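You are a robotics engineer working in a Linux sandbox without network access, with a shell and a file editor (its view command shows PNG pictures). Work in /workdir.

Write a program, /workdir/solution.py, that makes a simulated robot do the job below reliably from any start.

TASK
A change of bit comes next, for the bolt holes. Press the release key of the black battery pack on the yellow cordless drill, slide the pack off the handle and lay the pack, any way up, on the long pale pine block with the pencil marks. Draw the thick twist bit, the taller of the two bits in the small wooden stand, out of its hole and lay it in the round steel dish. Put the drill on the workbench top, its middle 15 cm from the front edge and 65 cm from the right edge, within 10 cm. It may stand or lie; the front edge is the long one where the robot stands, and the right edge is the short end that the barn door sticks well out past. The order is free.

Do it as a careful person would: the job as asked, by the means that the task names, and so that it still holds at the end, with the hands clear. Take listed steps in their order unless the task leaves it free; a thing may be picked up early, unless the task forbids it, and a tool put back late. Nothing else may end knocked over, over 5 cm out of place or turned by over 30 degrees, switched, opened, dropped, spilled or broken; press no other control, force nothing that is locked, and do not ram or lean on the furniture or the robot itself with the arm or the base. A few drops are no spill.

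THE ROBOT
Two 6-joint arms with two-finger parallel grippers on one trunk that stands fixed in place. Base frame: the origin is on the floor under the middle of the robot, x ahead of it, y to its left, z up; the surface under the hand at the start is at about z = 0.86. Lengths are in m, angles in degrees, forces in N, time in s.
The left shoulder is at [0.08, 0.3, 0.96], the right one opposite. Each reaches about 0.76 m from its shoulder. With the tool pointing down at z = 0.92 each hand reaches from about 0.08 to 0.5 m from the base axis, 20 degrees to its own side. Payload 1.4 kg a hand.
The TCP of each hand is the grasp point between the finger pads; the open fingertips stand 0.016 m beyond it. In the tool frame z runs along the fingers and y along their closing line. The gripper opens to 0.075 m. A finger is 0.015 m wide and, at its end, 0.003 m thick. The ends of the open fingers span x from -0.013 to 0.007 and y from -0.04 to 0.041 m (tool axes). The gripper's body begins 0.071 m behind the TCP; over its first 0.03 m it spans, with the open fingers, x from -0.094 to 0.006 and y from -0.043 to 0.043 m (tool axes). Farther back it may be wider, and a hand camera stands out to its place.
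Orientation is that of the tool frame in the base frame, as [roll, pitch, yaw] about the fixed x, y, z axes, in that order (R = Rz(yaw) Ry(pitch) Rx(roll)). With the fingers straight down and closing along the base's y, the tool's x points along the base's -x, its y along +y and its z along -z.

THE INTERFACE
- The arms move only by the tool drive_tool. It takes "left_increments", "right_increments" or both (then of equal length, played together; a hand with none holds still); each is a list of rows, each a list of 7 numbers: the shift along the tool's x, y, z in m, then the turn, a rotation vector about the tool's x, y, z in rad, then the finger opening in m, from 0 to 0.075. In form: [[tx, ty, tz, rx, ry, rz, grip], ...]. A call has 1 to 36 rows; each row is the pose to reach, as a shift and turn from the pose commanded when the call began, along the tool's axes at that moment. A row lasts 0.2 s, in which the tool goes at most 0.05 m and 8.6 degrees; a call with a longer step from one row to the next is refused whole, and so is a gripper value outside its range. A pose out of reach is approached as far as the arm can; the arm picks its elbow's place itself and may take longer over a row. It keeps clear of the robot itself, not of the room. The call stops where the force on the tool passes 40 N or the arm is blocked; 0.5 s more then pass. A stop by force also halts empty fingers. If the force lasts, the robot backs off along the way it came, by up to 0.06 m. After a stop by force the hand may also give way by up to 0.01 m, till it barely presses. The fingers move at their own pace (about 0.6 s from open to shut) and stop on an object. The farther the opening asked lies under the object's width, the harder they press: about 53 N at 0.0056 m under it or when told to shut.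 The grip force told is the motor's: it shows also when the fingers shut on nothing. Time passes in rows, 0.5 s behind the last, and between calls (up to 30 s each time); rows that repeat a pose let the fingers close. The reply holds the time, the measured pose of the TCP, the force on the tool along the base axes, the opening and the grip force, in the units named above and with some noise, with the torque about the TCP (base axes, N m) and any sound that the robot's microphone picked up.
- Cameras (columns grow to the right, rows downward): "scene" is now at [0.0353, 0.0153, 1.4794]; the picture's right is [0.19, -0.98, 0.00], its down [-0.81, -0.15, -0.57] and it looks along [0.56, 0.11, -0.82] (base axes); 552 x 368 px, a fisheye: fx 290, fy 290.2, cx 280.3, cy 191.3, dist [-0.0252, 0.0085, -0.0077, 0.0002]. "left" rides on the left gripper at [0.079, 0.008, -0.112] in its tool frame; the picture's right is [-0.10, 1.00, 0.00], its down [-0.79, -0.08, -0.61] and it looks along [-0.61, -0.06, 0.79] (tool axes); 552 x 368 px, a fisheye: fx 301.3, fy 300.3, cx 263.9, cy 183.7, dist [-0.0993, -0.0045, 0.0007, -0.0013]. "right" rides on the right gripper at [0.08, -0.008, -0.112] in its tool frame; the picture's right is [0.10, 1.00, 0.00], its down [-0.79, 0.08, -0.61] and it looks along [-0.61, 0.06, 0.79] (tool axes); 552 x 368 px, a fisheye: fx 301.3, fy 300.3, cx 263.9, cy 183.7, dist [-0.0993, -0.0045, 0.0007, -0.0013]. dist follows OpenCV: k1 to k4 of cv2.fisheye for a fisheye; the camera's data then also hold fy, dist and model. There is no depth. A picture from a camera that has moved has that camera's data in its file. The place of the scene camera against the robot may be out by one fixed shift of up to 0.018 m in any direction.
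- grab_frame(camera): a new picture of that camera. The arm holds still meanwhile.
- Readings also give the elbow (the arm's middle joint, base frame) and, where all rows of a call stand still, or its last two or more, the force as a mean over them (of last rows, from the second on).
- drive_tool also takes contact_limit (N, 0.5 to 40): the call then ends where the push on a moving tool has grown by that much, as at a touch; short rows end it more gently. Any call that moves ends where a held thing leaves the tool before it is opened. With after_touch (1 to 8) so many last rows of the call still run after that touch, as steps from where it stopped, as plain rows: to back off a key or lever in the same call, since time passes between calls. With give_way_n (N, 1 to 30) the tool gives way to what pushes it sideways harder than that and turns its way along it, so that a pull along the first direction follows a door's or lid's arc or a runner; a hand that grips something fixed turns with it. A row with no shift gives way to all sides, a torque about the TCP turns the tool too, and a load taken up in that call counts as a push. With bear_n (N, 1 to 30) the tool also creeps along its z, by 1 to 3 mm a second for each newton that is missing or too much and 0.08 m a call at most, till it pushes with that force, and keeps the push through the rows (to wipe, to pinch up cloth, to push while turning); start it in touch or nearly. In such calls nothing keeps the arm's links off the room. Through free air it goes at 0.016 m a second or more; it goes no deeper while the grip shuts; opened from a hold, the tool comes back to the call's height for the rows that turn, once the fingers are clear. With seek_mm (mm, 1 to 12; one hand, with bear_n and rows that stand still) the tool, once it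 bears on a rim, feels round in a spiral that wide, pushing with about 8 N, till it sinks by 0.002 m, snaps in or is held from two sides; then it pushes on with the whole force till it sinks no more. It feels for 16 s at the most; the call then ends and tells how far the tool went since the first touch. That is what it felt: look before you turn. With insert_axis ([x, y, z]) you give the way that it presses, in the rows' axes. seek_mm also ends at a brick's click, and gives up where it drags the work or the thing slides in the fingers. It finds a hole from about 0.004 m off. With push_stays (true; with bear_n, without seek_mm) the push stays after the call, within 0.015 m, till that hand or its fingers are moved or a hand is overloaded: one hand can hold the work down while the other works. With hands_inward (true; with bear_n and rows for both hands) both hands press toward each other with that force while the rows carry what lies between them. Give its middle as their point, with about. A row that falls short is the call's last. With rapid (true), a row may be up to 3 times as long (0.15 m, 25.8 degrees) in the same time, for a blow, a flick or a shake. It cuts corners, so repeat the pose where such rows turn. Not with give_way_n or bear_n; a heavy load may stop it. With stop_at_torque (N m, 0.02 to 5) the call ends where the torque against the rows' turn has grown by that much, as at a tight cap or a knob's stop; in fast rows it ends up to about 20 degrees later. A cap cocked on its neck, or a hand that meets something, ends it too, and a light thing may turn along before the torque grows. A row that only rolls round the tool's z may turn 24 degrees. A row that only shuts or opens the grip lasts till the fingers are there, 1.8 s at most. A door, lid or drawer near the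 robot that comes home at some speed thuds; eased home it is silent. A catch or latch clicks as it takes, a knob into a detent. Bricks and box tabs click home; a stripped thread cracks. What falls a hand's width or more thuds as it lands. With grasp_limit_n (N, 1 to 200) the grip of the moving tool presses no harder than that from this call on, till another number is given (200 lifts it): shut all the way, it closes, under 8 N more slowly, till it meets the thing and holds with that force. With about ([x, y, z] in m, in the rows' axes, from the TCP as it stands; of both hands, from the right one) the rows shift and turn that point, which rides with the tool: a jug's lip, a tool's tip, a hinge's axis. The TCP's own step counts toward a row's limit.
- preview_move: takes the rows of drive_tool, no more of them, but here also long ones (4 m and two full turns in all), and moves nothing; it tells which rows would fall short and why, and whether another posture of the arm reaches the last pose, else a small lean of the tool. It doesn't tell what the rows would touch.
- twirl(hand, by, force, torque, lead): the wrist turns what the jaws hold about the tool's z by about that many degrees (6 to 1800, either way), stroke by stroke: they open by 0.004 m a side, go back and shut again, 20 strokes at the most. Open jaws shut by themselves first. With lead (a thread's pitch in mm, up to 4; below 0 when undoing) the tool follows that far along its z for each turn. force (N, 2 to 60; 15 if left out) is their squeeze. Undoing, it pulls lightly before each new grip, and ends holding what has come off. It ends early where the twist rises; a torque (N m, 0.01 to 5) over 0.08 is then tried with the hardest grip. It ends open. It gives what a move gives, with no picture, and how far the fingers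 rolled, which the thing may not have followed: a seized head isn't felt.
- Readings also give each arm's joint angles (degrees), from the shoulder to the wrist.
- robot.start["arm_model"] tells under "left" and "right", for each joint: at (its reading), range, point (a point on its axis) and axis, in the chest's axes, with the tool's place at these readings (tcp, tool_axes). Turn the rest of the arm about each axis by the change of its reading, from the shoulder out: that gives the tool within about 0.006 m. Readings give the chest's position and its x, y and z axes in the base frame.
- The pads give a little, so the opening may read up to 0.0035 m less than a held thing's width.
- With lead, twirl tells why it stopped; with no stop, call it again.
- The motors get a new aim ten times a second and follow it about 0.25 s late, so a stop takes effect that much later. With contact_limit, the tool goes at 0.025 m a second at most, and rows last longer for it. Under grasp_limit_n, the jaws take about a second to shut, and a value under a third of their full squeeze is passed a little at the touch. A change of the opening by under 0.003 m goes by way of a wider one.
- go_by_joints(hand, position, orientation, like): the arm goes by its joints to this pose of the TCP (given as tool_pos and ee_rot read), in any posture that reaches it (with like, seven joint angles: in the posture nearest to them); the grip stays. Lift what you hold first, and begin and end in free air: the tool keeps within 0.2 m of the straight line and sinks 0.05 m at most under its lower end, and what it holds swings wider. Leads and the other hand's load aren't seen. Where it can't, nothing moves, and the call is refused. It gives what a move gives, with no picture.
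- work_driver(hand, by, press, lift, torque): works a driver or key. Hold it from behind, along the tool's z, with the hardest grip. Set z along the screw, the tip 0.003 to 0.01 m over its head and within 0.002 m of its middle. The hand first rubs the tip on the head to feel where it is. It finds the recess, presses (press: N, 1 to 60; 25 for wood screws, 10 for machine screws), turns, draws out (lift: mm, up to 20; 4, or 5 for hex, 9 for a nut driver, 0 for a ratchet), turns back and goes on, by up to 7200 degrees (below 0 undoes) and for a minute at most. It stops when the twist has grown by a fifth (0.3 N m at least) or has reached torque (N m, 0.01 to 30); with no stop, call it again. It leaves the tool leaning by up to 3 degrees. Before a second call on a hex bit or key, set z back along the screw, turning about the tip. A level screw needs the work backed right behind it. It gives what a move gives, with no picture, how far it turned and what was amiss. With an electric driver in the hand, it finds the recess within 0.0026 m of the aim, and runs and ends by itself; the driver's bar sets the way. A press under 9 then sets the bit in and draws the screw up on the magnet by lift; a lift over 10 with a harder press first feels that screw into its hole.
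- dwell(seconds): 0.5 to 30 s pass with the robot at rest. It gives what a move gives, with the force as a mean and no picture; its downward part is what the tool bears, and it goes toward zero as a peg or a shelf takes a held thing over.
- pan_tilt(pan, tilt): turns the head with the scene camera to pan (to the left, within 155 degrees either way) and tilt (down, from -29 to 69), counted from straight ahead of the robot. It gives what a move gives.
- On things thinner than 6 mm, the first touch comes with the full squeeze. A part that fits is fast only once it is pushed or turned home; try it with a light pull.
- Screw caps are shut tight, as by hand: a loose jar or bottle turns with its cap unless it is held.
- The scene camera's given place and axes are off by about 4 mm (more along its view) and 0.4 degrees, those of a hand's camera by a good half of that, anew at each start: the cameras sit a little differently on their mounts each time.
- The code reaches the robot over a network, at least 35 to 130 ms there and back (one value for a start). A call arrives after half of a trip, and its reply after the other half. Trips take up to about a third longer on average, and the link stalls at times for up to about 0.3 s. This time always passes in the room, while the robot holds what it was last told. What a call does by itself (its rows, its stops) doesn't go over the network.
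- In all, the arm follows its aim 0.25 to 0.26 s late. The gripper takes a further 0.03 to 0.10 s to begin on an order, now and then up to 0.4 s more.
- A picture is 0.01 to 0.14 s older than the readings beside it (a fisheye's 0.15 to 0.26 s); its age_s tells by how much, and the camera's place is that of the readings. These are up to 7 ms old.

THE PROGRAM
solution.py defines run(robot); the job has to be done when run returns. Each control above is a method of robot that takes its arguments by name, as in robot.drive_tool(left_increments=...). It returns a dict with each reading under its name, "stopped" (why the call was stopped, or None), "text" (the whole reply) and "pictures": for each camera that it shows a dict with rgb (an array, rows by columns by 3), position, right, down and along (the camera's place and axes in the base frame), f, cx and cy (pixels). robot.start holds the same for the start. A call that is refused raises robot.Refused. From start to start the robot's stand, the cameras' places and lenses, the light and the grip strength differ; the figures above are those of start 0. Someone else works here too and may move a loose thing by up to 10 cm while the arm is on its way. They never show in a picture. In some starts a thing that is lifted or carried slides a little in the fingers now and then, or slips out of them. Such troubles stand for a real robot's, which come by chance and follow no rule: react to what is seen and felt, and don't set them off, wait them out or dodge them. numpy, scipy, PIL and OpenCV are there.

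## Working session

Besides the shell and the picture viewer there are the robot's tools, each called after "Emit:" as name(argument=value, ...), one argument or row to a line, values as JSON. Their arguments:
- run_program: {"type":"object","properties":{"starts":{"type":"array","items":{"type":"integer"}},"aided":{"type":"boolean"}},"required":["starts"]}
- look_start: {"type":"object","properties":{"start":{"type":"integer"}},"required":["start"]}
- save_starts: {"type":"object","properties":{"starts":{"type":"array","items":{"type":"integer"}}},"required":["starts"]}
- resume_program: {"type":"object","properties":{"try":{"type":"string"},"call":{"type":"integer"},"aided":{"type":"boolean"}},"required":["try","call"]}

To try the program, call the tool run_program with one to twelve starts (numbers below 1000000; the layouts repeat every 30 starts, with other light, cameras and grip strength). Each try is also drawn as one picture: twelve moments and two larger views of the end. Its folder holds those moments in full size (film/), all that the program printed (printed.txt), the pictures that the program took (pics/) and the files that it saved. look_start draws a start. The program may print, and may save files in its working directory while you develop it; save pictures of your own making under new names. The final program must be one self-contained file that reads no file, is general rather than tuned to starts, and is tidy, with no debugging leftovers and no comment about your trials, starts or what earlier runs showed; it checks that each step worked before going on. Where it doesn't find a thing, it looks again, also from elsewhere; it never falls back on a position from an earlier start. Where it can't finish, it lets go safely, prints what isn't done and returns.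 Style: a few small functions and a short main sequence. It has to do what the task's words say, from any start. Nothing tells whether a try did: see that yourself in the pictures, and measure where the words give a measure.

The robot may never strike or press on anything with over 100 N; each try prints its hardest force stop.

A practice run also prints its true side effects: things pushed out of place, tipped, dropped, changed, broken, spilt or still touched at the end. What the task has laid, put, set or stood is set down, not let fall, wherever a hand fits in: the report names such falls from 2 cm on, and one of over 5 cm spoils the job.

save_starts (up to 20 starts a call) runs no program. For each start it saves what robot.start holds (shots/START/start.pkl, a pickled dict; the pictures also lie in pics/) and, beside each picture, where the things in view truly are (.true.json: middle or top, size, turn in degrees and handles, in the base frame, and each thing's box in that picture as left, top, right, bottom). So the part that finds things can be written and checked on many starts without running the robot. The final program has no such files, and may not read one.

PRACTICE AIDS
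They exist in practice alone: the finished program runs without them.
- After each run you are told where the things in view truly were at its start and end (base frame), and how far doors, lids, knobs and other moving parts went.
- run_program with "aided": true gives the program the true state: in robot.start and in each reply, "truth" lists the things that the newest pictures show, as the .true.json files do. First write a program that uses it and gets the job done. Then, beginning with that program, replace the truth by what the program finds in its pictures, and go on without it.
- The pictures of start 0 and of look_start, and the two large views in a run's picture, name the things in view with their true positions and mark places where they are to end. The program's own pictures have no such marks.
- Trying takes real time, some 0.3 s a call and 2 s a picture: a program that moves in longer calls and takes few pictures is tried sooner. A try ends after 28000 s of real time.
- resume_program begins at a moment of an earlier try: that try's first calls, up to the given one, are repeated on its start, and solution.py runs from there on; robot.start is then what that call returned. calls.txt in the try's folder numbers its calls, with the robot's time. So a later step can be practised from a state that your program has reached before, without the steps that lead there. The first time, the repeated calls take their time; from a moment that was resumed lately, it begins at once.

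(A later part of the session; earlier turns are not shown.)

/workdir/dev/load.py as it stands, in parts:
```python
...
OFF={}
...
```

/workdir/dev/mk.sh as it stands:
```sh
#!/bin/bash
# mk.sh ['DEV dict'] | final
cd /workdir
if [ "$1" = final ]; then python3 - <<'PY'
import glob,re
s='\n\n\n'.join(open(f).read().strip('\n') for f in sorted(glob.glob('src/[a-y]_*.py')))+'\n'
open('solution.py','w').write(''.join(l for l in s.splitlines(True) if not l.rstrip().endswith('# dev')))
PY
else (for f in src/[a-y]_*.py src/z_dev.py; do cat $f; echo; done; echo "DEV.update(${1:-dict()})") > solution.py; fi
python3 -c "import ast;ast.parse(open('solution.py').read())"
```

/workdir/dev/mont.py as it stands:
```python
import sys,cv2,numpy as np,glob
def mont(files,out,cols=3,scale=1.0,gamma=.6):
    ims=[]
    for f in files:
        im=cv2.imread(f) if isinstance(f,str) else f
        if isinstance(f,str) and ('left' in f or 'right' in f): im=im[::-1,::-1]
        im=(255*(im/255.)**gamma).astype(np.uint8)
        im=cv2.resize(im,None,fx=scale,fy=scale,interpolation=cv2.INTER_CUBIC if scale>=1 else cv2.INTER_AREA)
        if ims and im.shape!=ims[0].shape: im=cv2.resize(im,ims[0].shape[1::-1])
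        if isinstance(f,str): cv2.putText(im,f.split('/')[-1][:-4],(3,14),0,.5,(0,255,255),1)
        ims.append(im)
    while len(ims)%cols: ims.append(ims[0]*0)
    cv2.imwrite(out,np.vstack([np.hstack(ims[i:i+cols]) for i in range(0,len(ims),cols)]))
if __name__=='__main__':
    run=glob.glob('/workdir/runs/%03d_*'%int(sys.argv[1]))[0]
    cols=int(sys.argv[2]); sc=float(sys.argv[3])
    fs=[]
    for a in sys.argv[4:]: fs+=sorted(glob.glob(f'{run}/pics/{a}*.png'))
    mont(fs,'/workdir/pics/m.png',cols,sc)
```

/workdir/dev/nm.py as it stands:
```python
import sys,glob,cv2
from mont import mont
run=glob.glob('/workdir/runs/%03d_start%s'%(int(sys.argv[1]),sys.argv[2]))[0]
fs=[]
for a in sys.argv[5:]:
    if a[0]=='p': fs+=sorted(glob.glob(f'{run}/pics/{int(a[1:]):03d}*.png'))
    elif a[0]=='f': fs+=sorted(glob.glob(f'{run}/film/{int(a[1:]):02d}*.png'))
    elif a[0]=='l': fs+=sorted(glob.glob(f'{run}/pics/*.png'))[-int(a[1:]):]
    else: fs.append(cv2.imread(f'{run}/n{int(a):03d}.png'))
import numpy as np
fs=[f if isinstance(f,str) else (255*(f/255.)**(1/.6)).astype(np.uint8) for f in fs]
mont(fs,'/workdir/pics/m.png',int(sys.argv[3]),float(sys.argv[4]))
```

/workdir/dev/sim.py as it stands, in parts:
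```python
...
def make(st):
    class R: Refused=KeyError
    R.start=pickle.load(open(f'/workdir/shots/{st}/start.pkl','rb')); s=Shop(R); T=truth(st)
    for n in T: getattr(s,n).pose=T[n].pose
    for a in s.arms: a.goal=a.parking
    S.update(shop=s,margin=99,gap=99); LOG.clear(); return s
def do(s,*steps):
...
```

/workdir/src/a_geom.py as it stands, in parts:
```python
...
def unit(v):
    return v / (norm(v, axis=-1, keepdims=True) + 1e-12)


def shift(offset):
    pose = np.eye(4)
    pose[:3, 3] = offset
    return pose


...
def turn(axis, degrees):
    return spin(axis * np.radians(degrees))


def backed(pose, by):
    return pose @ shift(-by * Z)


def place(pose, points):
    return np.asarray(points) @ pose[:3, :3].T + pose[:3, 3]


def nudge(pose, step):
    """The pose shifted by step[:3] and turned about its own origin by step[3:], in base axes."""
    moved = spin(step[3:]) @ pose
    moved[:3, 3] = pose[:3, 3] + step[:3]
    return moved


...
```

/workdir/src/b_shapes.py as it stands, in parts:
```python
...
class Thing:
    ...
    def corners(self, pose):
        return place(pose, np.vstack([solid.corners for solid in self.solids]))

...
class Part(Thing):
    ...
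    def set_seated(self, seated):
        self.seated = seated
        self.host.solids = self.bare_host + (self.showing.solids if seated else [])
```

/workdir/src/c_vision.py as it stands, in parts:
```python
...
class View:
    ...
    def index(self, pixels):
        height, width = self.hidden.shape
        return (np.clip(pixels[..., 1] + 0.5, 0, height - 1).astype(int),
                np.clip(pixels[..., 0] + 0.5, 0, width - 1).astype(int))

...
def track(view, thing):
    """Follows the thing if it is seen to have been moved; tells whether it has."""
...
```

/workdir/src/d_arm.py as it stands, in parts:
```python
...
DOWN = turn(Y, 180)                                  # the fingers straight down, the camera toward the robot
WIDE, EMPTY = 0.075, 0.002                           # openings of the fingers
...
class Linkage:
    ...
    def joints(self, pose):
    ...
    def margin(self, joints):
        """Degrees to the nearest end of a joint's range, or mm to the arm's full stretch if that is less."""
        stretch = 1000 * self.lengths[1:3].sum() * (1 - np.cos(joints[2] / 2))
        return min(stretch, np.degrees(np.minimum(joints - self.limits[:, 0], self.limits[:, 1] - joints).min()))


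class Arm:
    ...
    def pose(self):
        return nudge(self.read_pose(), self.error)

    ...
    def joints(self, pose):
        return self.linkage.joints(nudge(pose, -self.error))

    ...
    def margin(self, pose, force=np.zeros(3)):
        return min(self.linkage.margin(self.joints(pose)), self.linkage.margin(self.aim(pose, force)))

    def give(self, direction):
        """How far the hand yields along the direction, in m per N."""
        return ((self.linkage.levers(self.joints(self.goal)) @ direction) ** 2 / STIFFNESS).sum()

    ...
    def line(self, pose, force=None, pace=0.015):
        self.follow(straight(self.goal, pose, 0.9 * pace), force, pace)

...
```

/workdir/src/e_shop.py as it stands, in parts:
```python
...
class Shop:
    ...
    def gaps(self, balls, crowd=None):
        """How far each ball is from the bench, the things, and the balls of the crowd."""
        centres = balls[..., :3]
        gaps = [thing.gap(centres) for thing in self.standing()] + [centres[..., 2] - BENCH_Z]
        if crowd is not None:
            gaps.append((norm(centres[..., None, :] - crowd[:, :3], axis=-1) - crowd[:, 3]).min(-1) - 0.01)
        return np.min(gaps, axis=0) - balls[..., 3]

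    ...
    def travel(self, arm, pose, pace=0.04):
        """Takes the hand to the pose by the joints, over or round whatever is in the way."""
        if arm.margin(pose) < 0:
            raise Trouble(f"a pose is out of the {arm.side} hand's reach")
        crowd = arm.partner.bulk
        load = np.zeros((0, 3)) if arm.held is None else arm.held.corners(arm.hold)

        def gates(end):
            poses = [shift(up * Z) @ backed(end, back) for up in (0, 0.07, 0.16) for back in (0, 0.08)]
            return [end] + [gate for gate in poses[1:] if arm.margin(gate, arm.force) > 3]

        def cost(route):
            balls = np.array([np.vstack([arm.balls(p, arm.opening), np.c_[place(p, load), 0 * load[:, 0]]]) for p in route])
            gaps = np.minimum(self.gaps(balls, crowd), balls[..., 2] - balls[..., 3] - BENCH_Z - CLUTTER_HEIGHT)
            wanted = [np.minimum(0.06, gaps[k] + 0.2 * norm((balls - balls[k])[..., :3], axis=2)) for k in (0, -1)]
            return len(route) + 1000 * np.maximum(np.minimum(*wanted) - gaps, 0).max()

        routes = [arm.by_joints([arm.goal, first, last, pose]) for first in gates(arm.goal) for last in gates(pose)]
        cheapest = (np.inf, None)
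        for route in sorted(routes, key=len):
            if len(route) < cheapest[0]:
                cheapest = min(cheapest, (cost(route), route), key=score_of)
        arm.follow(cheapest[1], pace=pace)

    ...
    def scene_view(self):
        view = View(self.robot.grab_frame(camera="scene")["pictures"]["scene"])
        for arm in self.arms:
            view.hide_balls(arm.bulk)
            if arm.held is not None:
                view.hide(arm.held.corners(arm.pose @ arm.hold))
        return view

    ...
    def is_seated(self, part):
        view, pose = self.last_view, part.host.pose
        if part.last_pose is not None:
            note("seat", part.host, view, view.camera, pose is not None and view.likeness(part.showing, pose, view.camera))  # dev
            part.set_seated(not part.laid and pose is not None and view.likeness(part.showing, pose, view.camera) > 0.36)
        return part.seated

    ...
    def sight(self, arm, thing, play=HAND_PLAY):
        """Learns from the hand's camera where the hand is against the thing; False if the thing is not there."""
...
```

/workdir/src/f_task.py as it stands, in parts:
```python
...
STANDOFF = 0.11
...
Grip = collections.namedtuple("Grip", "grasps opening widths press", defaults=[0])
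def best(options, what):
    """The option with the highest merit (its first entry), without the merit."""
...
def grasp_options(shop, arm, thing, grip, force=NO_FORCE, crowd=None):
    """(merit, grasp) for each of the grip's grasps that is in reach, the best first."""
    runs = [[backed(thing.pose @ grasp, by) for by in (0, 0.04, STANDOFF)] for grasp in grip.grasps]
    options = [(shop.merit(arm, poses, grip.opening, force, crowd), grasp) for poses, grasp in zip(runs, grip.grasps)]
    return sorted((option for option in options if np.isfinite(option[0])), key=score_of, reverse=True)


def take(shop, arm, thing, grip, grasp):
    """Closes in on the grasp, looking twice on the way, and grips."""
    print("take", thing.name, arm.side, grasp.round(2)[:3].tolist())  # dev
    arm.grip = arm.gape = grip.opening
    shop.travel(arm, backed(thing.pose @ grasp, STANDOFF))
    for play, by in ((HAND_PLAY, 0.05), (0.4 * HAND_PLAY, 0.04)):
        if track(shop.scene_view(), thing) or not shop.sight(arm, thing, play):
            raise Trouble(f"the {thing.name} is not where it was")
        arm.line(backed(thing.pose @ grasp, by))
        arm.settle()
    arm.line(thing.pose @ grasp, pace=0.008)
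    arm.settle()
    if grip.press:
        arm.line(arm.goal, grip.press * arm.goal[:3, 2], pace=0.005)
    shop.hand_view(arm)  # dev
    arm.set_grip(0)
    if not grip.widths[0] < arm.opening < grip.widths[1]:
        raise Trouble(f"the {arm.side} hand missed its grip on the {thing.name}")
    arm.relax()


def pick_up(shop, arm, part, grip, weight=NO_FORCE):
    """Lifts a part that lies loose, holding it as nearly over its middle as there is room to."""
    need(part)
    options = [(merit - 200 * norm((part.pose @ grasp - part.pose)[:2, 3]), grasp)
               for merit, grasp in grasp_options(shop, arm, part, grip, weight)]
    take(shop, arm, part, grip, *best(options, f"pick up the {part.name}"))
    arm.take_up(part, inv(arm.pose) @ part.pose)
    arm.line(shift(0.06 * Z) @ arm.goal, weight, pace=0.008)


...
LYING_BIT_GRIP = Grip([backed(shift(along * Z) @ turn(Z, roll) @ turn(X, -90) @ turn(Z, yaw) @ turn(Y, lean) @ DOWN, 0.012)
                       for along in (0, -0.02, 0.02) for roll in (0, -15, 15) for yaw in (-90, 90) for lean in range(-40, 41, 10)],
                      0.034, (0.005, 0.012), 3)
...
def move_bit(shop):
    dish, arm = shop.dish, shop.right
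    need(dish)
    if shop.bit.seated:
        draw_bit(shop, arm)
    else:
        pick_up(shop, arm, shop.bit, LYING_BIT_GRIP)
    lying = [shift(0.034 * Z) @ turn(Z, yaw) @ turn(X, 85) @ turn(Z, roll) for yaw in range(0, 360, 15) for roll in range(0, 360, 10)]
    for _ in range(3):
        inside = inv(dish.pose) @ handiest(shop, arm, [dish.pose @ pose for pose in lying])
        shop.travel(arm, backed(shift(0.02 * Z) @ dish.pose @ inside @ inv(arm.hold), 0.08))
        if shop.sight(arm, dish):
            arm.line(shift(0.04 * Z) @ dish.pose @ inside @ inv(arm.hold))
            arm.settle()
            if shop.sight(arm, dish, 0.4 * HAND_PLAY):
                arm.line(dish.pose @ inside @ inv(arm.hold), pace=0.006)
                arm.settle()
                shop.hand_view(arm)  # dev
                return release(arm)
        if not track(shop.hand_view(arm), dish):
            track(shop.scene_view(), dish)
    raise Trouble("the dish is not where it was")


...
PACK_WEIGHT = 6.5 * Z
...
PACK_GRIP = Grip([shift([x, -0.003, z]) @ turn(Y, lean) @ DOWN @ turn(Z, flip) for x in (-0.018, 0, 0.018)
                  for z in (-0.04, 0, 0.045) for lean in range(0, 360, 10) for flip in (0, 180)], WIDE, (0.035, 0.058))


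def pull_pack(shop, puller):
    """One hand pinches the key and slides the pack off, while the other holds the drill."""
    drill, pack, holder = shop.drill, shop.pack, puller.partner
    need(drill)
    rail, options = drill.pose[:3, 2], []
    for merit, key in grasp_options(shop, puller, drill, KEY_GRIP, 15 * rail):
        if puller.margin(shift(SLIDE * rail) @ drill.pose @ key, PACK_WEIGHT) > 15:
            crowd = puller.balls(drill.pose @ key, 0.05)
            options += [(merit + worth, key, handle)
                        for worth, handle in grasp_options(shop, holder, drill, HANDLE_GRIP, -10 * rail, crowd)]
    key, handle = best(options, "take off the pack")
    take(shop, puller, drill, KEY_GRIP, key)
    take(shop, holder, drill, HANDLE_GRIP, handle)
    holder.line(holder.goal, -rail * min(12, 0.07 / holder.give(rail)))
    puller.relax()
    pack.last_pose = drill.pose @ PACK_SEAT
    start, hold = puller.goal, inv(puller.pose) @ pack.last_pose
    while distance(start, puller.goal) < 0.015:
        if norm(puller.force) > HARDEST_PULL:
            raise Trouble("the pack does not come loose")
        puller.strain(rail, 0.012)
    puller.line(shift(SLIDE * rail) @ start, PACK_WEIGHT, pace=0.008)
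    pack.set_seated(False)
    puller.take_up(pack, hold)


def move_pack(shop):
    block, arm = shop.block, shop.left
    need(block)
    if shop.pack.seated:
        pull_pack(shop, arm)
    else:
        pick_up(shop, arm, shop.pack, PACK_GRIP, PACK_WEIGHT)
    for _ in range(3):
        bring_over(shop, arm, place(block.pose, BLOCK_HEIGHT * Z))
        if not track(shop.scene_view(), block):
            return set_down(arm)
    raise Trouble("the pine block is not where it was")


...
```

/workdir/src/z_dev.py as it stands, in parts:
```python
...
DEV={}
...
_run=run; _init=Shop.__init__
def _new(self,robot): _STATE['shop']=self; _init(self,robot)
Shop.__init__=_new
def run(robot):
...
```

```bash
cd /workdir
c(){ grep -v "find \(pine\|drill\|bit stand\|bench\)\|dish filled" | sed 's/ f\[0 0 0\]//; s/  */ /g; s/\b0\.\([0-9]\)/.\1/g; s/ F\[[^]]*\]//' | cut -c1-130; }; awk '/best take the bit/{f=1} f{print} /best move/{exit}' runs/020_start5/trace.txt | c | grep -v "^#.* o[0-9.]*$"
```

```text
best take the bit 12.5
take bit stand right [[-.32, .34, .88, .0], [.12, .94, -.32, .05], [-.94, .0, -.34, .08]]
[6] track bit stand [ .464 -.252 .86 ] [0. 0. 0.] .45 .46 .00
[7] sight bit stand [ .465 -.253 .86 ] [ 0. 0. -1.] .46 [-8 7 -8][-1.3 2.8 .9]
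[8] track bit stand [ .465 -.253 .86 ] [ 0. 0. -1.] .47 .49 .00
[9] sight bit stand [ .466 -.255 .86 ] [ 0. 0. -1.] .41 [ 0 -1 -2][ .3 -.5 .3]
#22 t49 r [.467 -.207 .946] e[1 0 3][0 0 0] o8.4 B[479 -214 933 -180 1]
Drop planned bit .035
#24 t52 r [.464 -.207 .97 ] e[-2 0 -10][0 1 0] o8.4 B[477 -215 957 -180 1] st[478 -261 877 -89 0]
#25 t54 r [.465 -.207 .973] e[-2 0 -7][0 1 0] o20.4 B[475 -214 933 -180 0]
Slid only
#27 t57 r [.465 -.207 1. ] e[-2 0 -11][-1 1 0] o7.8 B[474 -215 959 -180 1]
best lay the thick bit down -13.7
Drop planned bit .192
#28 t62 r [.424 -.232 1.074] e[-2 1 -2][0 0 0] o7.8 B[422 -231 1038 176 15]
#29 t63 r [.425 -.232 1.076] e[-2 1 0][0 0 0] o19.9 B[415 -297 887 110 70] ! ['heard: thud']
Setback: dev drop
Drop planned bit .143
[12] find dish [ .415 -.393 .86 ] [0. 0. 2.] 1.02
[14] seat bit stand [ .461 -.253 .86 ] [0. 0. 2.] .11
[15] find thick bit 
[16] find thick bit [ .394 -.289 .887] [55. 53. 76.] 1.07 .98 .91
best pick up the thick bit 10.9
take thick bit right [[-.09, .97, -.24, .0], [-.33, -.26, -.91, .01], [-.94, -.0, .34, -.0]]
[17] track thick bit [ .394 -.289 .887] [55. 53. 76.] .42 .48 .11
[18] sight thick bit [ .386 -.29 .879] [76. 68. 63.] .58 [-14 7 0][ 1.2 2.2 -.8]
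#43 t99 r [.37 -.273 .938] e[-1 1 1][0 0 0] o33.9 dish[388 -466 880 -174 0]
[19] track thick bit [ .386 -.29 .879] [76. 68. 63.] .63 .78 .12
Setback: the thick bit is not where it was
[22] find dish [ .368 -.451 .86 ] [0. 0. 2.] 1.05
[24] seat bit stand [ .462 -.253 .86 ] [0. 0. 2.] .11
[25] find thick bit 
[26] find thick bit [ .417 -.301 .865] [72. 65. 65.] .92 .86 .80
best pick up the thick bit 1.1
take thick bit right [[-.0, 1.0, .0, -.0], [-.64, .0, -.77, .01], [-.77, -.0, .64, -.01]]
[27] track thick bit [ .417 -.301 .865] [72. 65. 65.] .97 .90 .00
[28] sight thick bit [ .4 -.291 .878] [66. 67. 71.] .48 [-10 4 -3][1.7 1.1 .5]
[29] track thick bit [ .4 -.291 .878] [66. 67. 71.] .45 .52 .01
[30] sight thick bit [ .401 -.291 .88 ] [63. 65. 73.] .45 [ 0 2 -1][-.4 -.2 -.3]
#67 t145 r [.395 -.291 .889] e[3 0 1][0 0 0] f[2 0 -2] o8.7 B[416 -300 887 113 70]
#69 t149 r [.391 -.291 .94 ] e[-4 0 -9][0 1 0] o8.7 B[411 -300 938 112 71]
best lay the thick bit down 5.8
#70 t152 r [.334 -.292 .997] e[-2 0 -6][0 1 0] o8.7 B[354 -301 994 112 71]
#71 t153 r [.334 -.292 .999] e[-2 0 -4][0 1 0] o20.7 B[343 -302 865 91 90]
Setback: dev drop
[33] find dish [ .369 -.45 .86 ] [0. 0. 3.] 1.05
[35] seat bit stand [ .461 -.254 .86 ] [0. 0. 2.] .09
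[36] find thick bit 
[37] find thick bit [ .317 -.293 .865] [67. 72. 72.] .97 .80 .70
best pick up the thick bit 5.0
take thick bit right [[-.0, 1.0, .0, -.0], [-.34, .0, -.94, .01], [-.94, -.0, .34, -.0]]
[38] track thick bit [ .317 -.293 .865] [67. 72. 72.] .95 .96 .01
[39] sight thick bit [ .328 -.293 .861] [72. 74. 68.] .44 [-5 7 1][ 1.6 1.4 -.5]
[40] track thick bit [ .328 -.293 .861] [72. 74. 68.] .76 .79 .00
[41] sight thick bit [ .326 -.292 .866] [73. 75. 67.] .36 [-3 1 3][ .2 .4 -.1]
#99 t205 r [.325 -.291 .932] e[-3 0 -7][0 1 0] o8.4 B[339 -303 916 90 91]
best lay the thick bit down 14.4
#100 t209 r [.329 -.449 1.001] e[-3 3 0][0 1 0] o8.4 B[350 -455 983 108 78]
[42] sight dish [ .366 -.458 .86 ] [0. 0. 4.] .48 [ 1 4 -4][ 1.4 -2.4 .3]
#103 t213 r [.363 -.457 .951] e[-1 0 2][0 0 0] o8.4 B[382 -470 937 106 79]
[43] sight dish [ .366 -.46 .86 ] [0. 0. 4.] .50 [-2 -4 0][-.1 .2 -.1]
#106 t218 r [.366 -.461 .914] e[2 -2 5][0 -1 0] o8.4 B[387 -470 900 107 79] dish[386 -467 880 -174 0]
#107 t219 r [.366 -.459 .909] e[1 0 1][0 -1 0] o8.4 B[386 -468 896 107 79] dish[383 -467 880 -174 0]
#111 t222 r [.366 -.459 .909] e[0 0 0][0 0 0] o34.2 B[391 -463 886 116 75]
[46] find dish [ .365 -.453 .86 ] [0. 0. 1.] 1.08
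best move the drill 11.1
```

```bash
cd /workdir; c(){ grep -v "find \(pine\|drill\|bit stand\|bench\|dish\)\|dish filled" | sed 's/ f\[0 0 0\]//; s/  */ /g; s/\b0\.\([0-9]\)/.\1/g; s/ F\[[^]]*\]//' | cut -c1-130; }; for s in 0 1; do awk '/o9|o8/{f=1} f{print} /not where/{exit}' runs/020_start$s/trace.txt | c | grep -v "^#.* o[0-9.]*$"; done; for s in 0 1 5; do echo == $s; awk '/Drop planned pack/{f++} f==2{print} f==2&&/Setback/{if(++n==2)exit}' runs/020_start$s/trace.txt | c | grep -v "^#.* o[0-9.]*$" | tail -11 | grep -v " bit"; done
```

```text
Drop planned bit .04
#23 t51 r [.524 -.114 .968] e[-2 -1 -13][-1 2 0] o8.4 B[528 -113 958 180 2] st[528 -160 877 -89 0]
#24 t52 r [.525 -.114 .969] e[-2 -1 -12][-1 1 0] o20.2 B[526 -114 933 180 0]
Slid only
#26 t56 r [.525 -.113 .993] e[-2 0 -13][-1 1 0] o7.8 B[527 -113 957 180 0]
best lay the thick bit down -13.7
Drop planned bit .2
#27 t60 r [.454 -.113 1.185] e[3 3 -9][-1 1 1] o7.8 B[457 -112 1149 -180 1]
#28 t62 r [.454 -.113 1.185] e[2 3 -9][-1 1 0] o19.9 B[400 -161 871 138 84] ! ['heard: thud']
#29 t63 r [.454 -.113 1.187] e[3 3 -7][-1 1 0] o0.0 B[400 -161 865 131 90]
Setback: dev drop
Drop planned bit .161
[14] seat bit stand [ .523 -.16 .86 ] [0. 0. 1.] .15
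[15] find thick bit 
[16] find thick bit [ .403 -.152 .865] [45. 98. 98.] .94 .52 .51
best pick up the thick bit 5.0
take thick bit right [[-.0, 1.0, .0, -.0], [-.34, .0, -.94, .01], [-.94, -.0, .34, -.0]]
[17] track thick bit [ .403 -.152 .865] [45. 98. 98.] .83 .87 .10
[18] sight thick bit [ .395 -.158 .862] [ 45. 100. 97.] .38 [-9 -3 5][ .1 1.5 -2. ]
[19] track thick bit [ .395 -.158 .862] [ 45. 100. 97.] .71 .87 .09
Setback: the thick bit is not where it was
== 0
best pick up the pack -93.4
Setback: there is no safe way to pick up the pack
[84] seat drill [.525 .105 .857] [ -1. 1. -11.] .34
[85] find pack 
[86] find pack [.583 .289 .895] [-75. -0. 0.] .92 .89 .85
best pick up the pack -92.5
Setback: there is no safe way to pick up the pack
== 1
[92] seat drill [.503 .062 .857] [ -1. 1. -14.] .39
best take off the pack 1.5
take drill left [[-.82, .0, .57, -.0], [.0, 1.0, .0, .12], [-.57, .0, -.82, .12]]
[96] track drill [.503 .062 .857] [ -1. 1. -14.] .70 .69 .00
[97] sight drill [.504 .063 .857] [ -1. 1. -14.] .34 [-5 3 1][.2 .5 .8]
[98] track drill [.504 .063 .857] [ -1. 1. -14.] .69 .72 .00
[99] sight drill [.506 .067 .857] [ -1. 1. -11.] .32 [ 4 1 -2][-.1 1.3 -.3]
Setback: the left hand missed its grip on the drill
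== 5
best pick up the pack -11.5
take pack left [[.64, .0, .77, -.02], [.0, 1.0, .0, -.0], [-.77, .0, .64, .0]]
[71] track pack [.579 .067 .897] [-3. 90. 3.] .45 .59 .06
Setback: the pack is not where it was
[76] seat drill [ .448 -.055 .857] [ -1. 1. -27.] .29
[77] find pack 
[78] find pack [.579 .068 .897] [-3. 90. 3.] .74 .67 .67
best pick up the pack -11.6
take pack left [[.64, .0, .77, -.02], [.0, 1.0, .0, -.0], [-.77, .0, .64, .0]]
[79] track pack [.579 .068 .897] [-3. 90. 3.] .48 .62 .05
Setback: the pack is not where it was
```

```bash
cd /workdir/dev; python3 - <<'E'
import cv2,glob,numpy as np
o=[]
for s in (0,1,5):
    im=cv2.imread(sorted(glob.glob(f'../runs/020_start{s}/pics/*scene*.png'))[-1]); x=(120,140,200)[(0,1,5).index(s)]
    o.append(cv2.resize((255*(im[110:270,x:x+170]/255.)**.6).astype(np.uint8),None,fx=3,fy=3,interpolation=cv2.INTER_CUBIC))
cv2.imwrite('../pics/m.png',np.hstack(o))
E
cd ..; for s in 0 1 5; do grep -o "P\[[^]]*\]" runs/020_start$s/trace.txt | tail -4 | tr '\n' ' '; echo; done; grep "track\|sight" runs/020_start0/trace.txt | grep "thick" | head -3; grep -B3 -A1 "dish\[388" runs/020_start5/trace.txt | cut -c1-120;  python3 - <<'E'
import pickle
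L=pickle.load(open('/workdir/runs/020_start5/log.pkl','rb'))
for e in L[1:]:
    if 'call' in e and 33<e['n']<45:
        print(e['n'],e['call'],round(e['rep']['t']),e['rep'].get('right_tool_pos'),[t['centre'] for t in e['rep'].get('truth') or [] if 'dish' in t['name']])
E
```

```text
P[549 234 924 171 1] P[550 235 950 170 2] P[550 236 984 170 1] P[584 291 904 -179 69] 
P[529 192 924 170 1] P[529 192 937 170 2] P[527 193 977 170 1] P[538 247 905 -179 68] 
P[513 57 924 156 1] P[514 57 939 156 2] P[509 61 1007 157 1] P[600 59 897 -88 90] 
[23] track thick bit [ 0.479 -0.113  0.865] [ 40. 102. 102.] 0.88 0.88 0.00
[24] sight thick bit [ 0.469 -0.124  0.862] [ 42. 110.  97.] 0.33 [ 1  1 -4][-0.4 -2.3  1.3]
[25] track thick bit [ 0.469 -0.124  0.862] [ 42. 110.  97.] 0.81 1.04 0.12
#39 t92 r [0.318 -0.256 0.976] e[0 0 0][0 0 0] f[0 0 0] F[1 0 1] o33.9
[17] track thick bit [ 0.394 -0.289  0.887] [55. 53. 76.] 0.42 0.48 0.11
[18] sight thick bit [ 0.386 -0.29   0.879] [76. 68. 63.] 0.58 [-14   7   0][ 1.2  2.2 -0.8]
#43 t99 r [0.37 -0.273 0.938] e[-1 1 1][0 0 0] f[0 0 0] F[-4 -2 -2] o33.9 dish[388 -466 880 -174 0]
[19] track thick bit [ 0.386 -0.29   0.879] [76. 68. 63.] 0.63 0.78 0.12
34 drive_tool 77 [0.2084, -0.5058, 1.0693] [[0.435, -0.409, 0.88]]
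35 drive_tool 78 [0.2083, -0.5058, 1.0692] [[0.435, -0.409, 0.88]]
36 pan_tilt 79 [0.2083, -0.5058, 1.0692] [[0.435, -0.409, 0.88]]
37 dwell 80 [0.2082, -0.5058, 1.0692] [[0.435, -0.409, 0.88]]Traceback (most recent call last):
  File "<stdin>", line 5, in <module>
KeyError: 't'
```

View /workdir/pics/m.png

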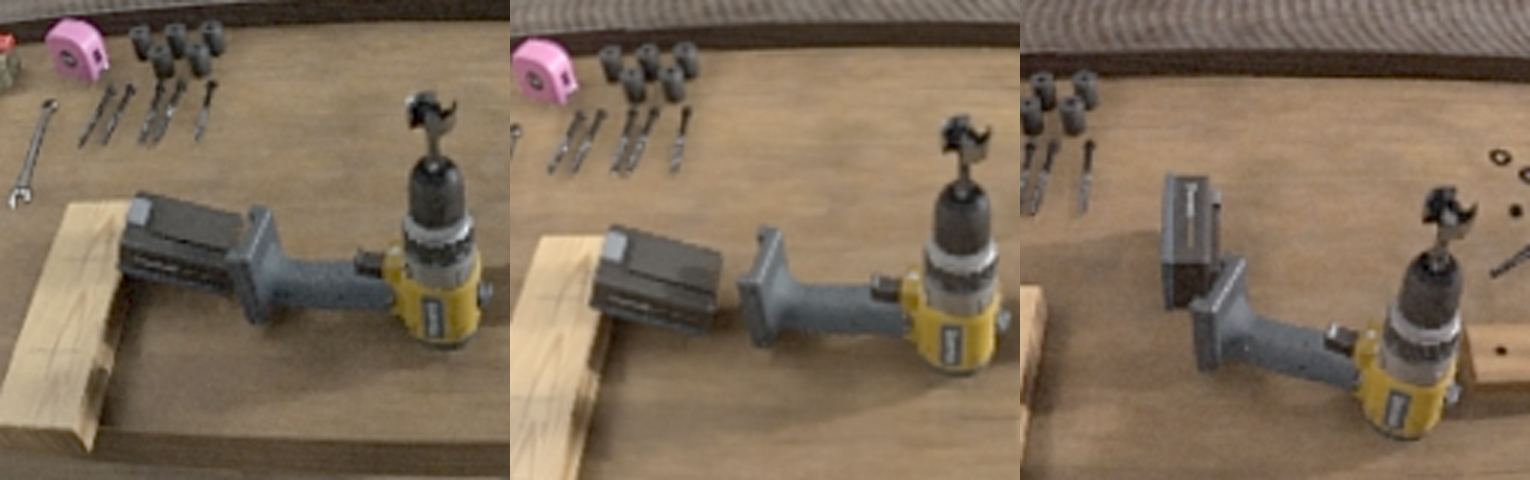

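```bash
cd /workdir; grep -h "seat drill" runs/0{15,16,17,18,19,20}*/trace.txt | awk '$NF>0.3{printf "%s ",$NF}'; echo; grep -h "seat bit" runs/0{15,16,17,18,19,20}*/trace.txt | awk '$NF>0.24{printf "%s ",$NF}'; echo; grep -n "pan_tilt" runs/020_start1/calls.txt | tail -6 | cut -c1-50;  grep -n "pan_tilt" runs/020_start0/calls.txt | tail -5 | cut -c1-50; grep -n "pan_tilt" runs/020_start5/calls.txt | tail -5 | cut -c1-50
python3 - <<'E'
p='src/f_task.py'; s=open(p).read()
s=s.replace('''        if track(shop.scene_view(), thing) or not shop.sight(arm, thing, play):
''','''        moved = not isinstance(thing, Part) and track(shop.scene_view(), thing)
        if moved or not shop.sight(arm, thing, play):
''')
s=s.replace('''def pick_up(shop, arm, part, grip, weight''','''def pick_up(shop, arm, part, grips, weight''')
s=s.replace('''[:2, 3]), grasp)
               for merit, grasp in grasp_options(shop, arm, part, grip, weight)]
    take(shop, arm, part, grip, *best(''','''[:2, 3]), grip, grasp)
               for grip in grips for merit, grasp in grasp_options(shop, arm, part, grip, weight)]
    take(shop, arm, part, *best(''')
s=s.replace("shop.bit, LYING_BIT_GRIP)","shop.bit, [LYING_BIT_GRIP])").replace("shop.pack, PACK_GRIP,","shop.pack, [PACK_GRIP, TONGUE_GRIP],")
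s=s.replace('''WIDE, (0.035, 0.058))
''','''WIDE, (0.035, 0.058))
TONGUE_GRIP = Grip([backed(shift([0, -0.023, -0.005]) @ turn(X, lean) @ turn(Z, flip) @ DOWN, 0.017)
                    for lean in range(50, 131, 10) for flip in (-90, 90)], 0.064, (0.035, 0.058), 3)
''')
open(p,'w').write(s)
p='src/e_shop.py'; s=open(p).read()
s=s.replace("view.camera) > 0.36)","view.camera) > 0.45)")
s=s.replace('''        load = np.zeros((0, 3)) if arm.held is None else arm.held.corners(arm.hold)
''','''        load, room = (np.zeros((0, 3)), 0.06) if arm.held is None else (arm.held.corners(arm.hold), 0.03)
''').replace("np.minimum(0.06, gaps[k]","np.minimum(room, gaps[k]")
open(p,'w').write(s)
p='src/z_dev.py'; s=open(p).read()
s=s.replace("_init(self,robot)\n","_init(self,robot); DEV.get('init',id)(self)\n")
open(p,'w').write(s)
E
cat > dev/t35.py <<'E'
from sim import *
for st in (0,1,2,5):
    o=[]
    for x in (.46,.5,.54,.585):
      for yaw in (0,30,-30,90):
        s=make(st); b=s.pack; b.set_seated(False); s.drill.pose=shift([-.19,-.012,0])@s.drill.pose@turn(Z,-10)
        b.pose=shift(np.r_[x,.291,.904]+OFF[st])@turn(Z,yaw)@turn(X,-69 if yaw<90 else -90)
        o.append(f'{x}/{yaw}:{do(s,move_pack)[:9]}')
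    print(st,*o,flush=True)
E
cd dev; python3 t35.py
```

```text
0.86 0.89 0.83 0.85 0.86 0.84 0.81 0.84 0.84 0.83 0.34 0.34 0.34 0.32 0.34 0.33 0.33 0.32 0.41 0.39 0.37 0.37 
0.25 0.25 
123:123 261.7 s pan_tilt
181:181 387.0 s pan_tilt
207:207 433.2 s pan_tilt
230:230 483.9 s pan_tilt
255:255 536.0 s pan_tilt
278:278 580.0 s pan_tilt
172:172 365.1 s pan_tilt
175:175 383.9 s pan_tilt
178:178 397.3 s pan_tilt
181:181 411.4 s pan_tilt
184:184 435.0 s pan_tilt
204:204 421.9 s pan_tilt
213:213 472.5 s pan_tilt
222:222 510.1 s pan_tilt
233:233 540.4 s pan_tilt
242:242 568.5 s pan_tilt
0 0.46/0:X:ay to p 0.46/30:-12 0.46/-30:-42 0.46/90:5 0.5/0:X:ay to p 0.5/30:-55/g-17t 0.5/-30:-11/m-19 0.5/90:5 0.54/0:X:ay to p 0.54/30:-53/g-17t 0.54/-30:-36/g-6ta 0.54/90:5 0.585/0:X:ay to p 0.585/30:-50/g-9ta 0.585/-30:X:ay to p 0.585/90:5
1 0.46/0:X:ay to p 0.46/30:-6 0.46/-30:X:ay to p 0.46/90:5 0.5/0:X:ay to p 0.5/30:-8 0.5/-30:X:ay to p 0.5/90:5 0.54/0:X:ay to p 0.54/30:-53/g-17t 0.54/-30:X:ay to p 0.54/90:5 0.585/0:X:ay to p 0.585/30:-52/g-17t 0.585/-30:X:ay to p 0.585/90:5
2 0.46/0:X:ay to p 0.46/30:-50/g-10t 0.46/-30:X:ay to p 0.46/90:5 0.5/0:X:ay to p 0.5/30:-53/g-17t 0.5/-30:X:ay to p 0.5/90:5 0.54/0:X:ay to p 0.54/30:-52/g-9ta 0.54/-30:X:ay to p 0.54/90:5 0.585/0:-60/g-21t 0.585/30:-49/g-9ta 0.585/-30:X:ay to p 0.585/90:5
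5 0.46/0:-12/m-6 0.46/30:-3 0.46/-30:X:ay to p 0.46/90:5 0.5/0:-13/m-6 0.5/30:-4 0.5/-30:X:ay to p 0.5/90:5 0.54/0:-59/g-18t 0.54/30:-6 0.54/-30:X:ay to p 0.54/90:5 0.585/0:-58/g-18t 0.585/30:-49/g-9ta 0.585/-30:X:ay to p 0.585/90:5
```

```bash
cd /workdir/dev; python3 - <<'E'
from sim import *
s=make(0); a=s.left; print(np.degrees(a.linkage.limits).round().tolist(),a.linkage.lengths.round(3),a.linkage.wrist.round(3))
for x in (.46,.52,.585):
  for lean in (0,10,20):
    p=shift([x,.29,.94])@turn(Y,-lean)@turn(Z,90)@DOWN; print(x,lean,np.degrees(a.joints(p)).round(),round(a.margin(p)),round(a.margin(p,PACK_WEIGHT)),end=' | ')
  print()
E
```

```text
[[-148.0, 173.0], [-88.0, 118.0], [8.0, 161.0], [-74.0, 102.0], [-88.0, 88.0], [-118.0, 118.0]] [0.02  0.264 0.252 0.074] [-0.044 -0.    -0.166]
0.46 0 [  5.  29.  63.  88.   0. -85.] 14 14 | 0.46 10 [  5.  20.  77.  73.  -1. -85.] 29 29 | 0.46 20 [  6.  12.  91.  58.  -2. -85.] 33 33 | 
0.52 0 [  4.  47.  34.  99.   0. -86.] 3 3 | 0.52 10 [  5.  34.  57.  80.  -1. -86.] 22 22 | 0.52 20 [  5.  24.  73.  62.  -2. -85.] 33 32 | 
0.585 0 [  4.  74. -16. 122.   0. -86.] -24 -25 | 0.585 10 [  4.  58.  14.  98.  -1. -86.] 4 3 | 0.585 20 [  4.  41.  48.  71.  -1. -86.] 30 30 | 
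```

```bash
cd /workdir; python3 - <<'E'
p='src/d_arm.py'; s=open(p).read()
s=s.replace('''    def give(self''','''    def before(self, pose, by):
        """The pose by m short of this one, on a way that bends toward the robot as far as the arm's reach asks."""
        side = unit(np.cross(pose[:3, 3] - self.linkage.foot, Z))
        for lean in np.linspace(0, 4 * by, 5):
            backed_pose = backed(nudge(pose, np.r_[0, 0, 0, lean * side]), by)
            if self.margin(backed_pose) > 8:
                return backed_pose
        return backed(pose, by)

    def give(self''')
open(p,'w').write(s)
p='src/f_task.py'; s=open(p).read()
a=s.index('    runs = [[backed('); b=s.index('def take(')
s=s[:a]+'''    options = [(shop.merit(arm, [arm.before(thing.pose @ grasp, by) for by in (0, 0.04, STANDOFF)], grip.opening, force, crowd), grasp)
               for grasp in grip.grasps if arm.margin(thing.pose @ grasp) > 3]
    return sorted((option for option in options if np.isfinite(option[0])), key=score_of, reverse=True)


'''+s[b:]
s=s.replace("backed(thing.pose @ grasp, ","arm.before(thing.pose @ grasp, ")
s=s.replace("    arm.line(shift(0.06 * Z) @ arm.goal, weight, pace=0.008)","    arm.line(shift(0.03 * Z) @ arm.before(arm.goal, -0.03 * arm.goal[2, 2]), weight, pace=0.008)")
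a=s.index('TONGUE_GRIP = '); b=s.index('def pull_pack')
s=s[:a]+'''TONGUE_GRIP = Grip([shift([0.032 * side, -0.022, -0.005]) @ turn(Z, -roll * side) @ turn(X, lean) @ shift([-WIDE / 2 * side, 0, 0.016])
                    @ turn(Z, flip) @ DOWN for side in (1, -1) for roll in (10, 15, 20) for lean in range(50, 131, 10)
                    for flip in (-90, 90)], WIDE, (0.035, 0.071), 3)


'''+s[b:]
open(p,'w').write(s)
E
cd dev; python3 - <<'E'
from load import *
g=TONGUE_GRIP.grasps[2*18+8]; print(place(g,[[0,.0375,.016],[0,-.0375,.016]]).round(3))
E
python3 t35.py
```

```text
[[ 0.032 -0.022 -0.005]
 [-0.038  0.004 -0.005]]
0 0.46/0:2 0.46/30:3 0.46/-30:3/m-13 0.46/90:4 0.5/0:2 0.5/30:3 0.5/-30:3/m-13 0.5/90:4 0.54/0:2/m-1 0.54/30:3 0.54/-30:3/m0 0.54/90:4 0.585/0:-2 0.585/30:-2 0.585/-30:3/m0 0.585/90:4
1 0.46/0:2 0.46/30:3 0.46/-30:2 0.46/90:4 0.5/0:2 0.5/30:3 0.5/-30:3 0.5/90:4 0.54/0:1 0.54/30:3 0.54/-30:3 0.54/90:4 0.585/0:2 0.585/30:0 0.585/-30:3 0.585/90:4
2 0.46/0:2 0.46/30:3 0.46/-30:3 0.46/90:4 0.5/0:1 0.5/30:3 0.5/-30:3 0.5/90:4 0.54/0:1 0.54/30:3 0.54/-30:3 0.54/90:4 0.585/0:-1 0.585/30:-1 0.585/-30:2 0.585/90:4
5 0.46/0:3 0.46/30:3 0.46/-30:2 0.46/90:5 0.5/0:3 0.5/30:3 0.5/-30:3 0.5/90:5 0.54/0:3 0.54/30:3 0.54/-30:2 0.54/90:5 0.585/0:2 0.585/30:2 0.585/-30:2 0.585/90:4
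```

```bash
cd /workdir; sed -i 's/shift(\[0.032 \* side, -0.022/shift([0.03 * side, -0.022/' src/f_task.py; dev/mk.sh "dict(skip=['move_bit'],init=lambda s:setattr(s.pack,'last_pose',shift([.53,.2,.9])))"
```

```text
(no output)
```

Emit:
resume_program(
  try="020_start0",
  call=172,
  aided=true,
)

```text
start 0: the program ran to its end; ended at 515 s after 62 calls; force stops 0; side effects: twist bit was dropped, not set down; 3/8 inch twist bit was let fall 9 cm into its place; picture: runs/021_start0/film.png
truly, at the start (base frame, m): cordless drill middle [0.72, 0.125, 0.918], turned -180.0 degrees; black battery pack middle [0.72, 0.249, 0.924], turned -180.0 degrees; pine test block middle [0.51, 0.39, 0.879], turned -90.0 degrees; 3/8 inch twist bit middle [0.58, -0.062, 0.933], turned 180.0 degrees; steel parts dish middle [0.535, -0.259, 0.88], turned 180.0 degrees; workbench top top [0.695, 0.39, 0.86], turned -180.0 degrees; bit stand middle [0.58, -0.11, 0.877], turned -90.0 degrees; 1/8 inch pilot bit middle [0.58, -0.11, 0.915], turned 180.0 degrees; hex bolt middle [0.682, -0.288, 0.888], turned -163.0 degrees; hex bolt middle [0.702, -0.223, 0.866], turned -109.0 degrees; hex bolt middle [0.703, -0.171, 0.866], turned 83.0 degrees; hex bolt middle [0.702, -0.104, 0.866], turned -143.0 degrees; hex nut middle [0.751, -0.194, 0.864], turned -134.0 degrees; flat washer middle [0.778, -0.161, 0.861], turned -125.0 degrees; hex nut middle [0.774, -0.122, 0.864], turned -111.0 degrees; flat washer middle [0.804, -0.189, 0.861], turned -136.0 degrees
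truly, at the end (base frame, m): cordless drill middle [0.529, 0.112, 0.918], turned 170.0 degrees; black battery pack middle [0.527, 0.39, 0.924], turned 180.0 degrees; pine test block middle [0.51, 0.392, 0.879], turned -89.0 degrees; 3/8 inch twist bit middle [0.472, -0.12, 0.865], turned 137.0 degrees; steel parts dish middle [0.535, -0.259, 0.88], turned 180.0 degrees; workbench top top [0.695, 0.39, 0.86], turned -180.0 degrees; black battery pack release key middle [0.527, 0.435, 0.947], turned to -0.0 degrees (shut 0.0, open 9.0)
truly, parts that move: black battery pack release key turns from 0 (shut) to 9 (open) degrees: -0 at the start, -0 to 9 on the way, -0 at the end; drill gear slider slides from 0 (shut) to 12 (open) mm: -0 at the start, -0 to -0 on the way, -0 at the end; drill clutch collar turns from 0 (shut) to 240 (open) degrees: 0 at the start, 0 to 0 on the way, 0 at the end; drill chuck turns from 0 (shut) to 360 (open) degrees: 0 at the start, 0 to 0 on the way, 0 at the end; chuck sleeve turns from 0 (shut) to 180 (open) degrees: 0 at the start, 0 to 0 on the way, 0 at the end; drill direction switch slides from -5 (shut) to 5 (open) mm: 5 at the start, 5 to 5 on the way, 5 at the end; drill trigger slides from 0 (shut) to 9 (open) mm: -0 at the start, -0 to -0 on the way, -0 at the end
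Setback: the pack is not where it was
All done.
```

```bash
cd /workdir; cat > dev/c.sh <<'E'
#!/bin/bash
# c.sh RUN START from to : very compact trace (only lines where something changes)
awk -v a="$3" -v b="$4" '$0~a{f=1} f{print} f&&$0~b{exit}' /workdir/runs/$(printf %03d $1)_start$2/trace.txt | grep -v "find \(pine\|drill\|bit stand\|bench\|dish\)\|dish filled\|track \|find [a-z ]*$" | sed 's/ f\[0 0 0\]//; s/  */ /g; s/\b0\.\([0-9]\)/.\1/g; s/ F\[[^]]*\]//' | cut -c1-${W:-130} | grep -v "^#.* o[0-9.]*$"
E
chmod +x dev/c.sh; dev/c.sh 21 0 . ZZZ; cd dev; python3 nm.py 21 0 2 1 $(grep sight ../runs/021_start0/trace.txt | sed 's/\].*//; s/\[//' | head -4)
```

```text
#1 t366 l [.208 .505 1.121] e[-1 -2 -2][0 0 0] o74.9 D[529 112 918 170 0] P[584 291 904 -179 69] blk[510 392 879 -89 0] B[472 -120
[6] seat drill [.524 .103 .859] [ -1. 0. -11.] .34
[8] find pack [.583 .289 .895] [-75. -0. 0.] .90 .89 .86
best pick up the pack -.2
take pack left [[-.0, -.97, .26, -.01], [.0, .26, .97, -.03], [-1.0, .0, .0, -.0]]
[9] sight pack [.586 .292 .891] [-69. -7. -5.] .43 [ -9 -11 10][-2. -.6 -1.4]
[10] sight pack [.603 .308 .88 ] [-40. -26. -6.] .27 [-1 -2 1][-.8 .2 0. ]
Setback: the pack is not where it was
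[15] seat drill [.523 .104 .859] [ -1. 0. -11.] .35
[17] find pack [.583 .289 .895] [-75. -1. 1.] .90 .87 .84
best pick up the pack -.5
take pack left [[-.0, -.97, .26, -.01], [.0, .26, .97, -.03], [-1.0, .0, .0, -.0]]
[18] sight pack [.584 .291 .892] [-67. -9. -7.] .41 [-5 -6 5][-1.2 -.3 -.3]
[19] sight pack [.586 .286 .892] [-73. -12. -21.] .26 [-1 0 -1][ .5 -.1 -.5]
#35 t474 l [.563 .274 .922] e[-3 -2 11][0 0 0] o74.9 P[588 289 904 -179 70]
#36 t475 l [.567 .274 .92 ] e[1 -2 9][-1 -1 0] o74.9 P[592 288 904 179 70]
#39 t478 l [.57 .274 .919] e[5 -2 8][0 -1 0] f[2 1 -2] o74.9 P[596 288 904 179 70]
#42 t480 l [.576 .272 .927] e[10 -4 16][-1 -3 0] f[2 1 -2] o67.0 P[602 287 908 176 70]
#43 t482 l [.575 .266 .933] e[-1 -5 5][0 0 -1] o63.7 P[602 285 911 173 70]
#46 t487 l [.545 .258 .966] e[-14 -3 -15][0 4 0] f[0 0 6] o58.3 P[574 274 935 167 80]
best lay the pack down 15.8
#47 t492 l [.5 .373 .997] e[-9 -5 3][0 1 0] f[0 0 6] o58.3 P[522 385 961 178 97]
#48 t493 l [.507 .376 .994] e[-2 -1 0][0 0 0] f[0 0 6] o58.0 P[530 388 958 178 97]
#50 t496 l [.505 .376 .962] e[-4 -2 -7][0 2 -1] o58.0 P[527 390 926 180 90]
#51 t498 l [.505 .375 .962] e[0 -1 0][0 0 0] o58.0 P[527 390 926 -180 90]
#52 t499 l [.505 .374 .962] e[0 -2 0][0 0 0] o74.9 P[527 390 924 180 90]
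[25] seat drill [.523 .104 .859] [ -1. 0. -11.] .16
[26] find pack [.513 .376 .928] [ 3. 126. 126.] .86 .80 .43
All done.
times 244 66 {'drive_tool': 140, 'pan_tilt': 4, 'dwell': 10, 'grab_frame': 11}
```

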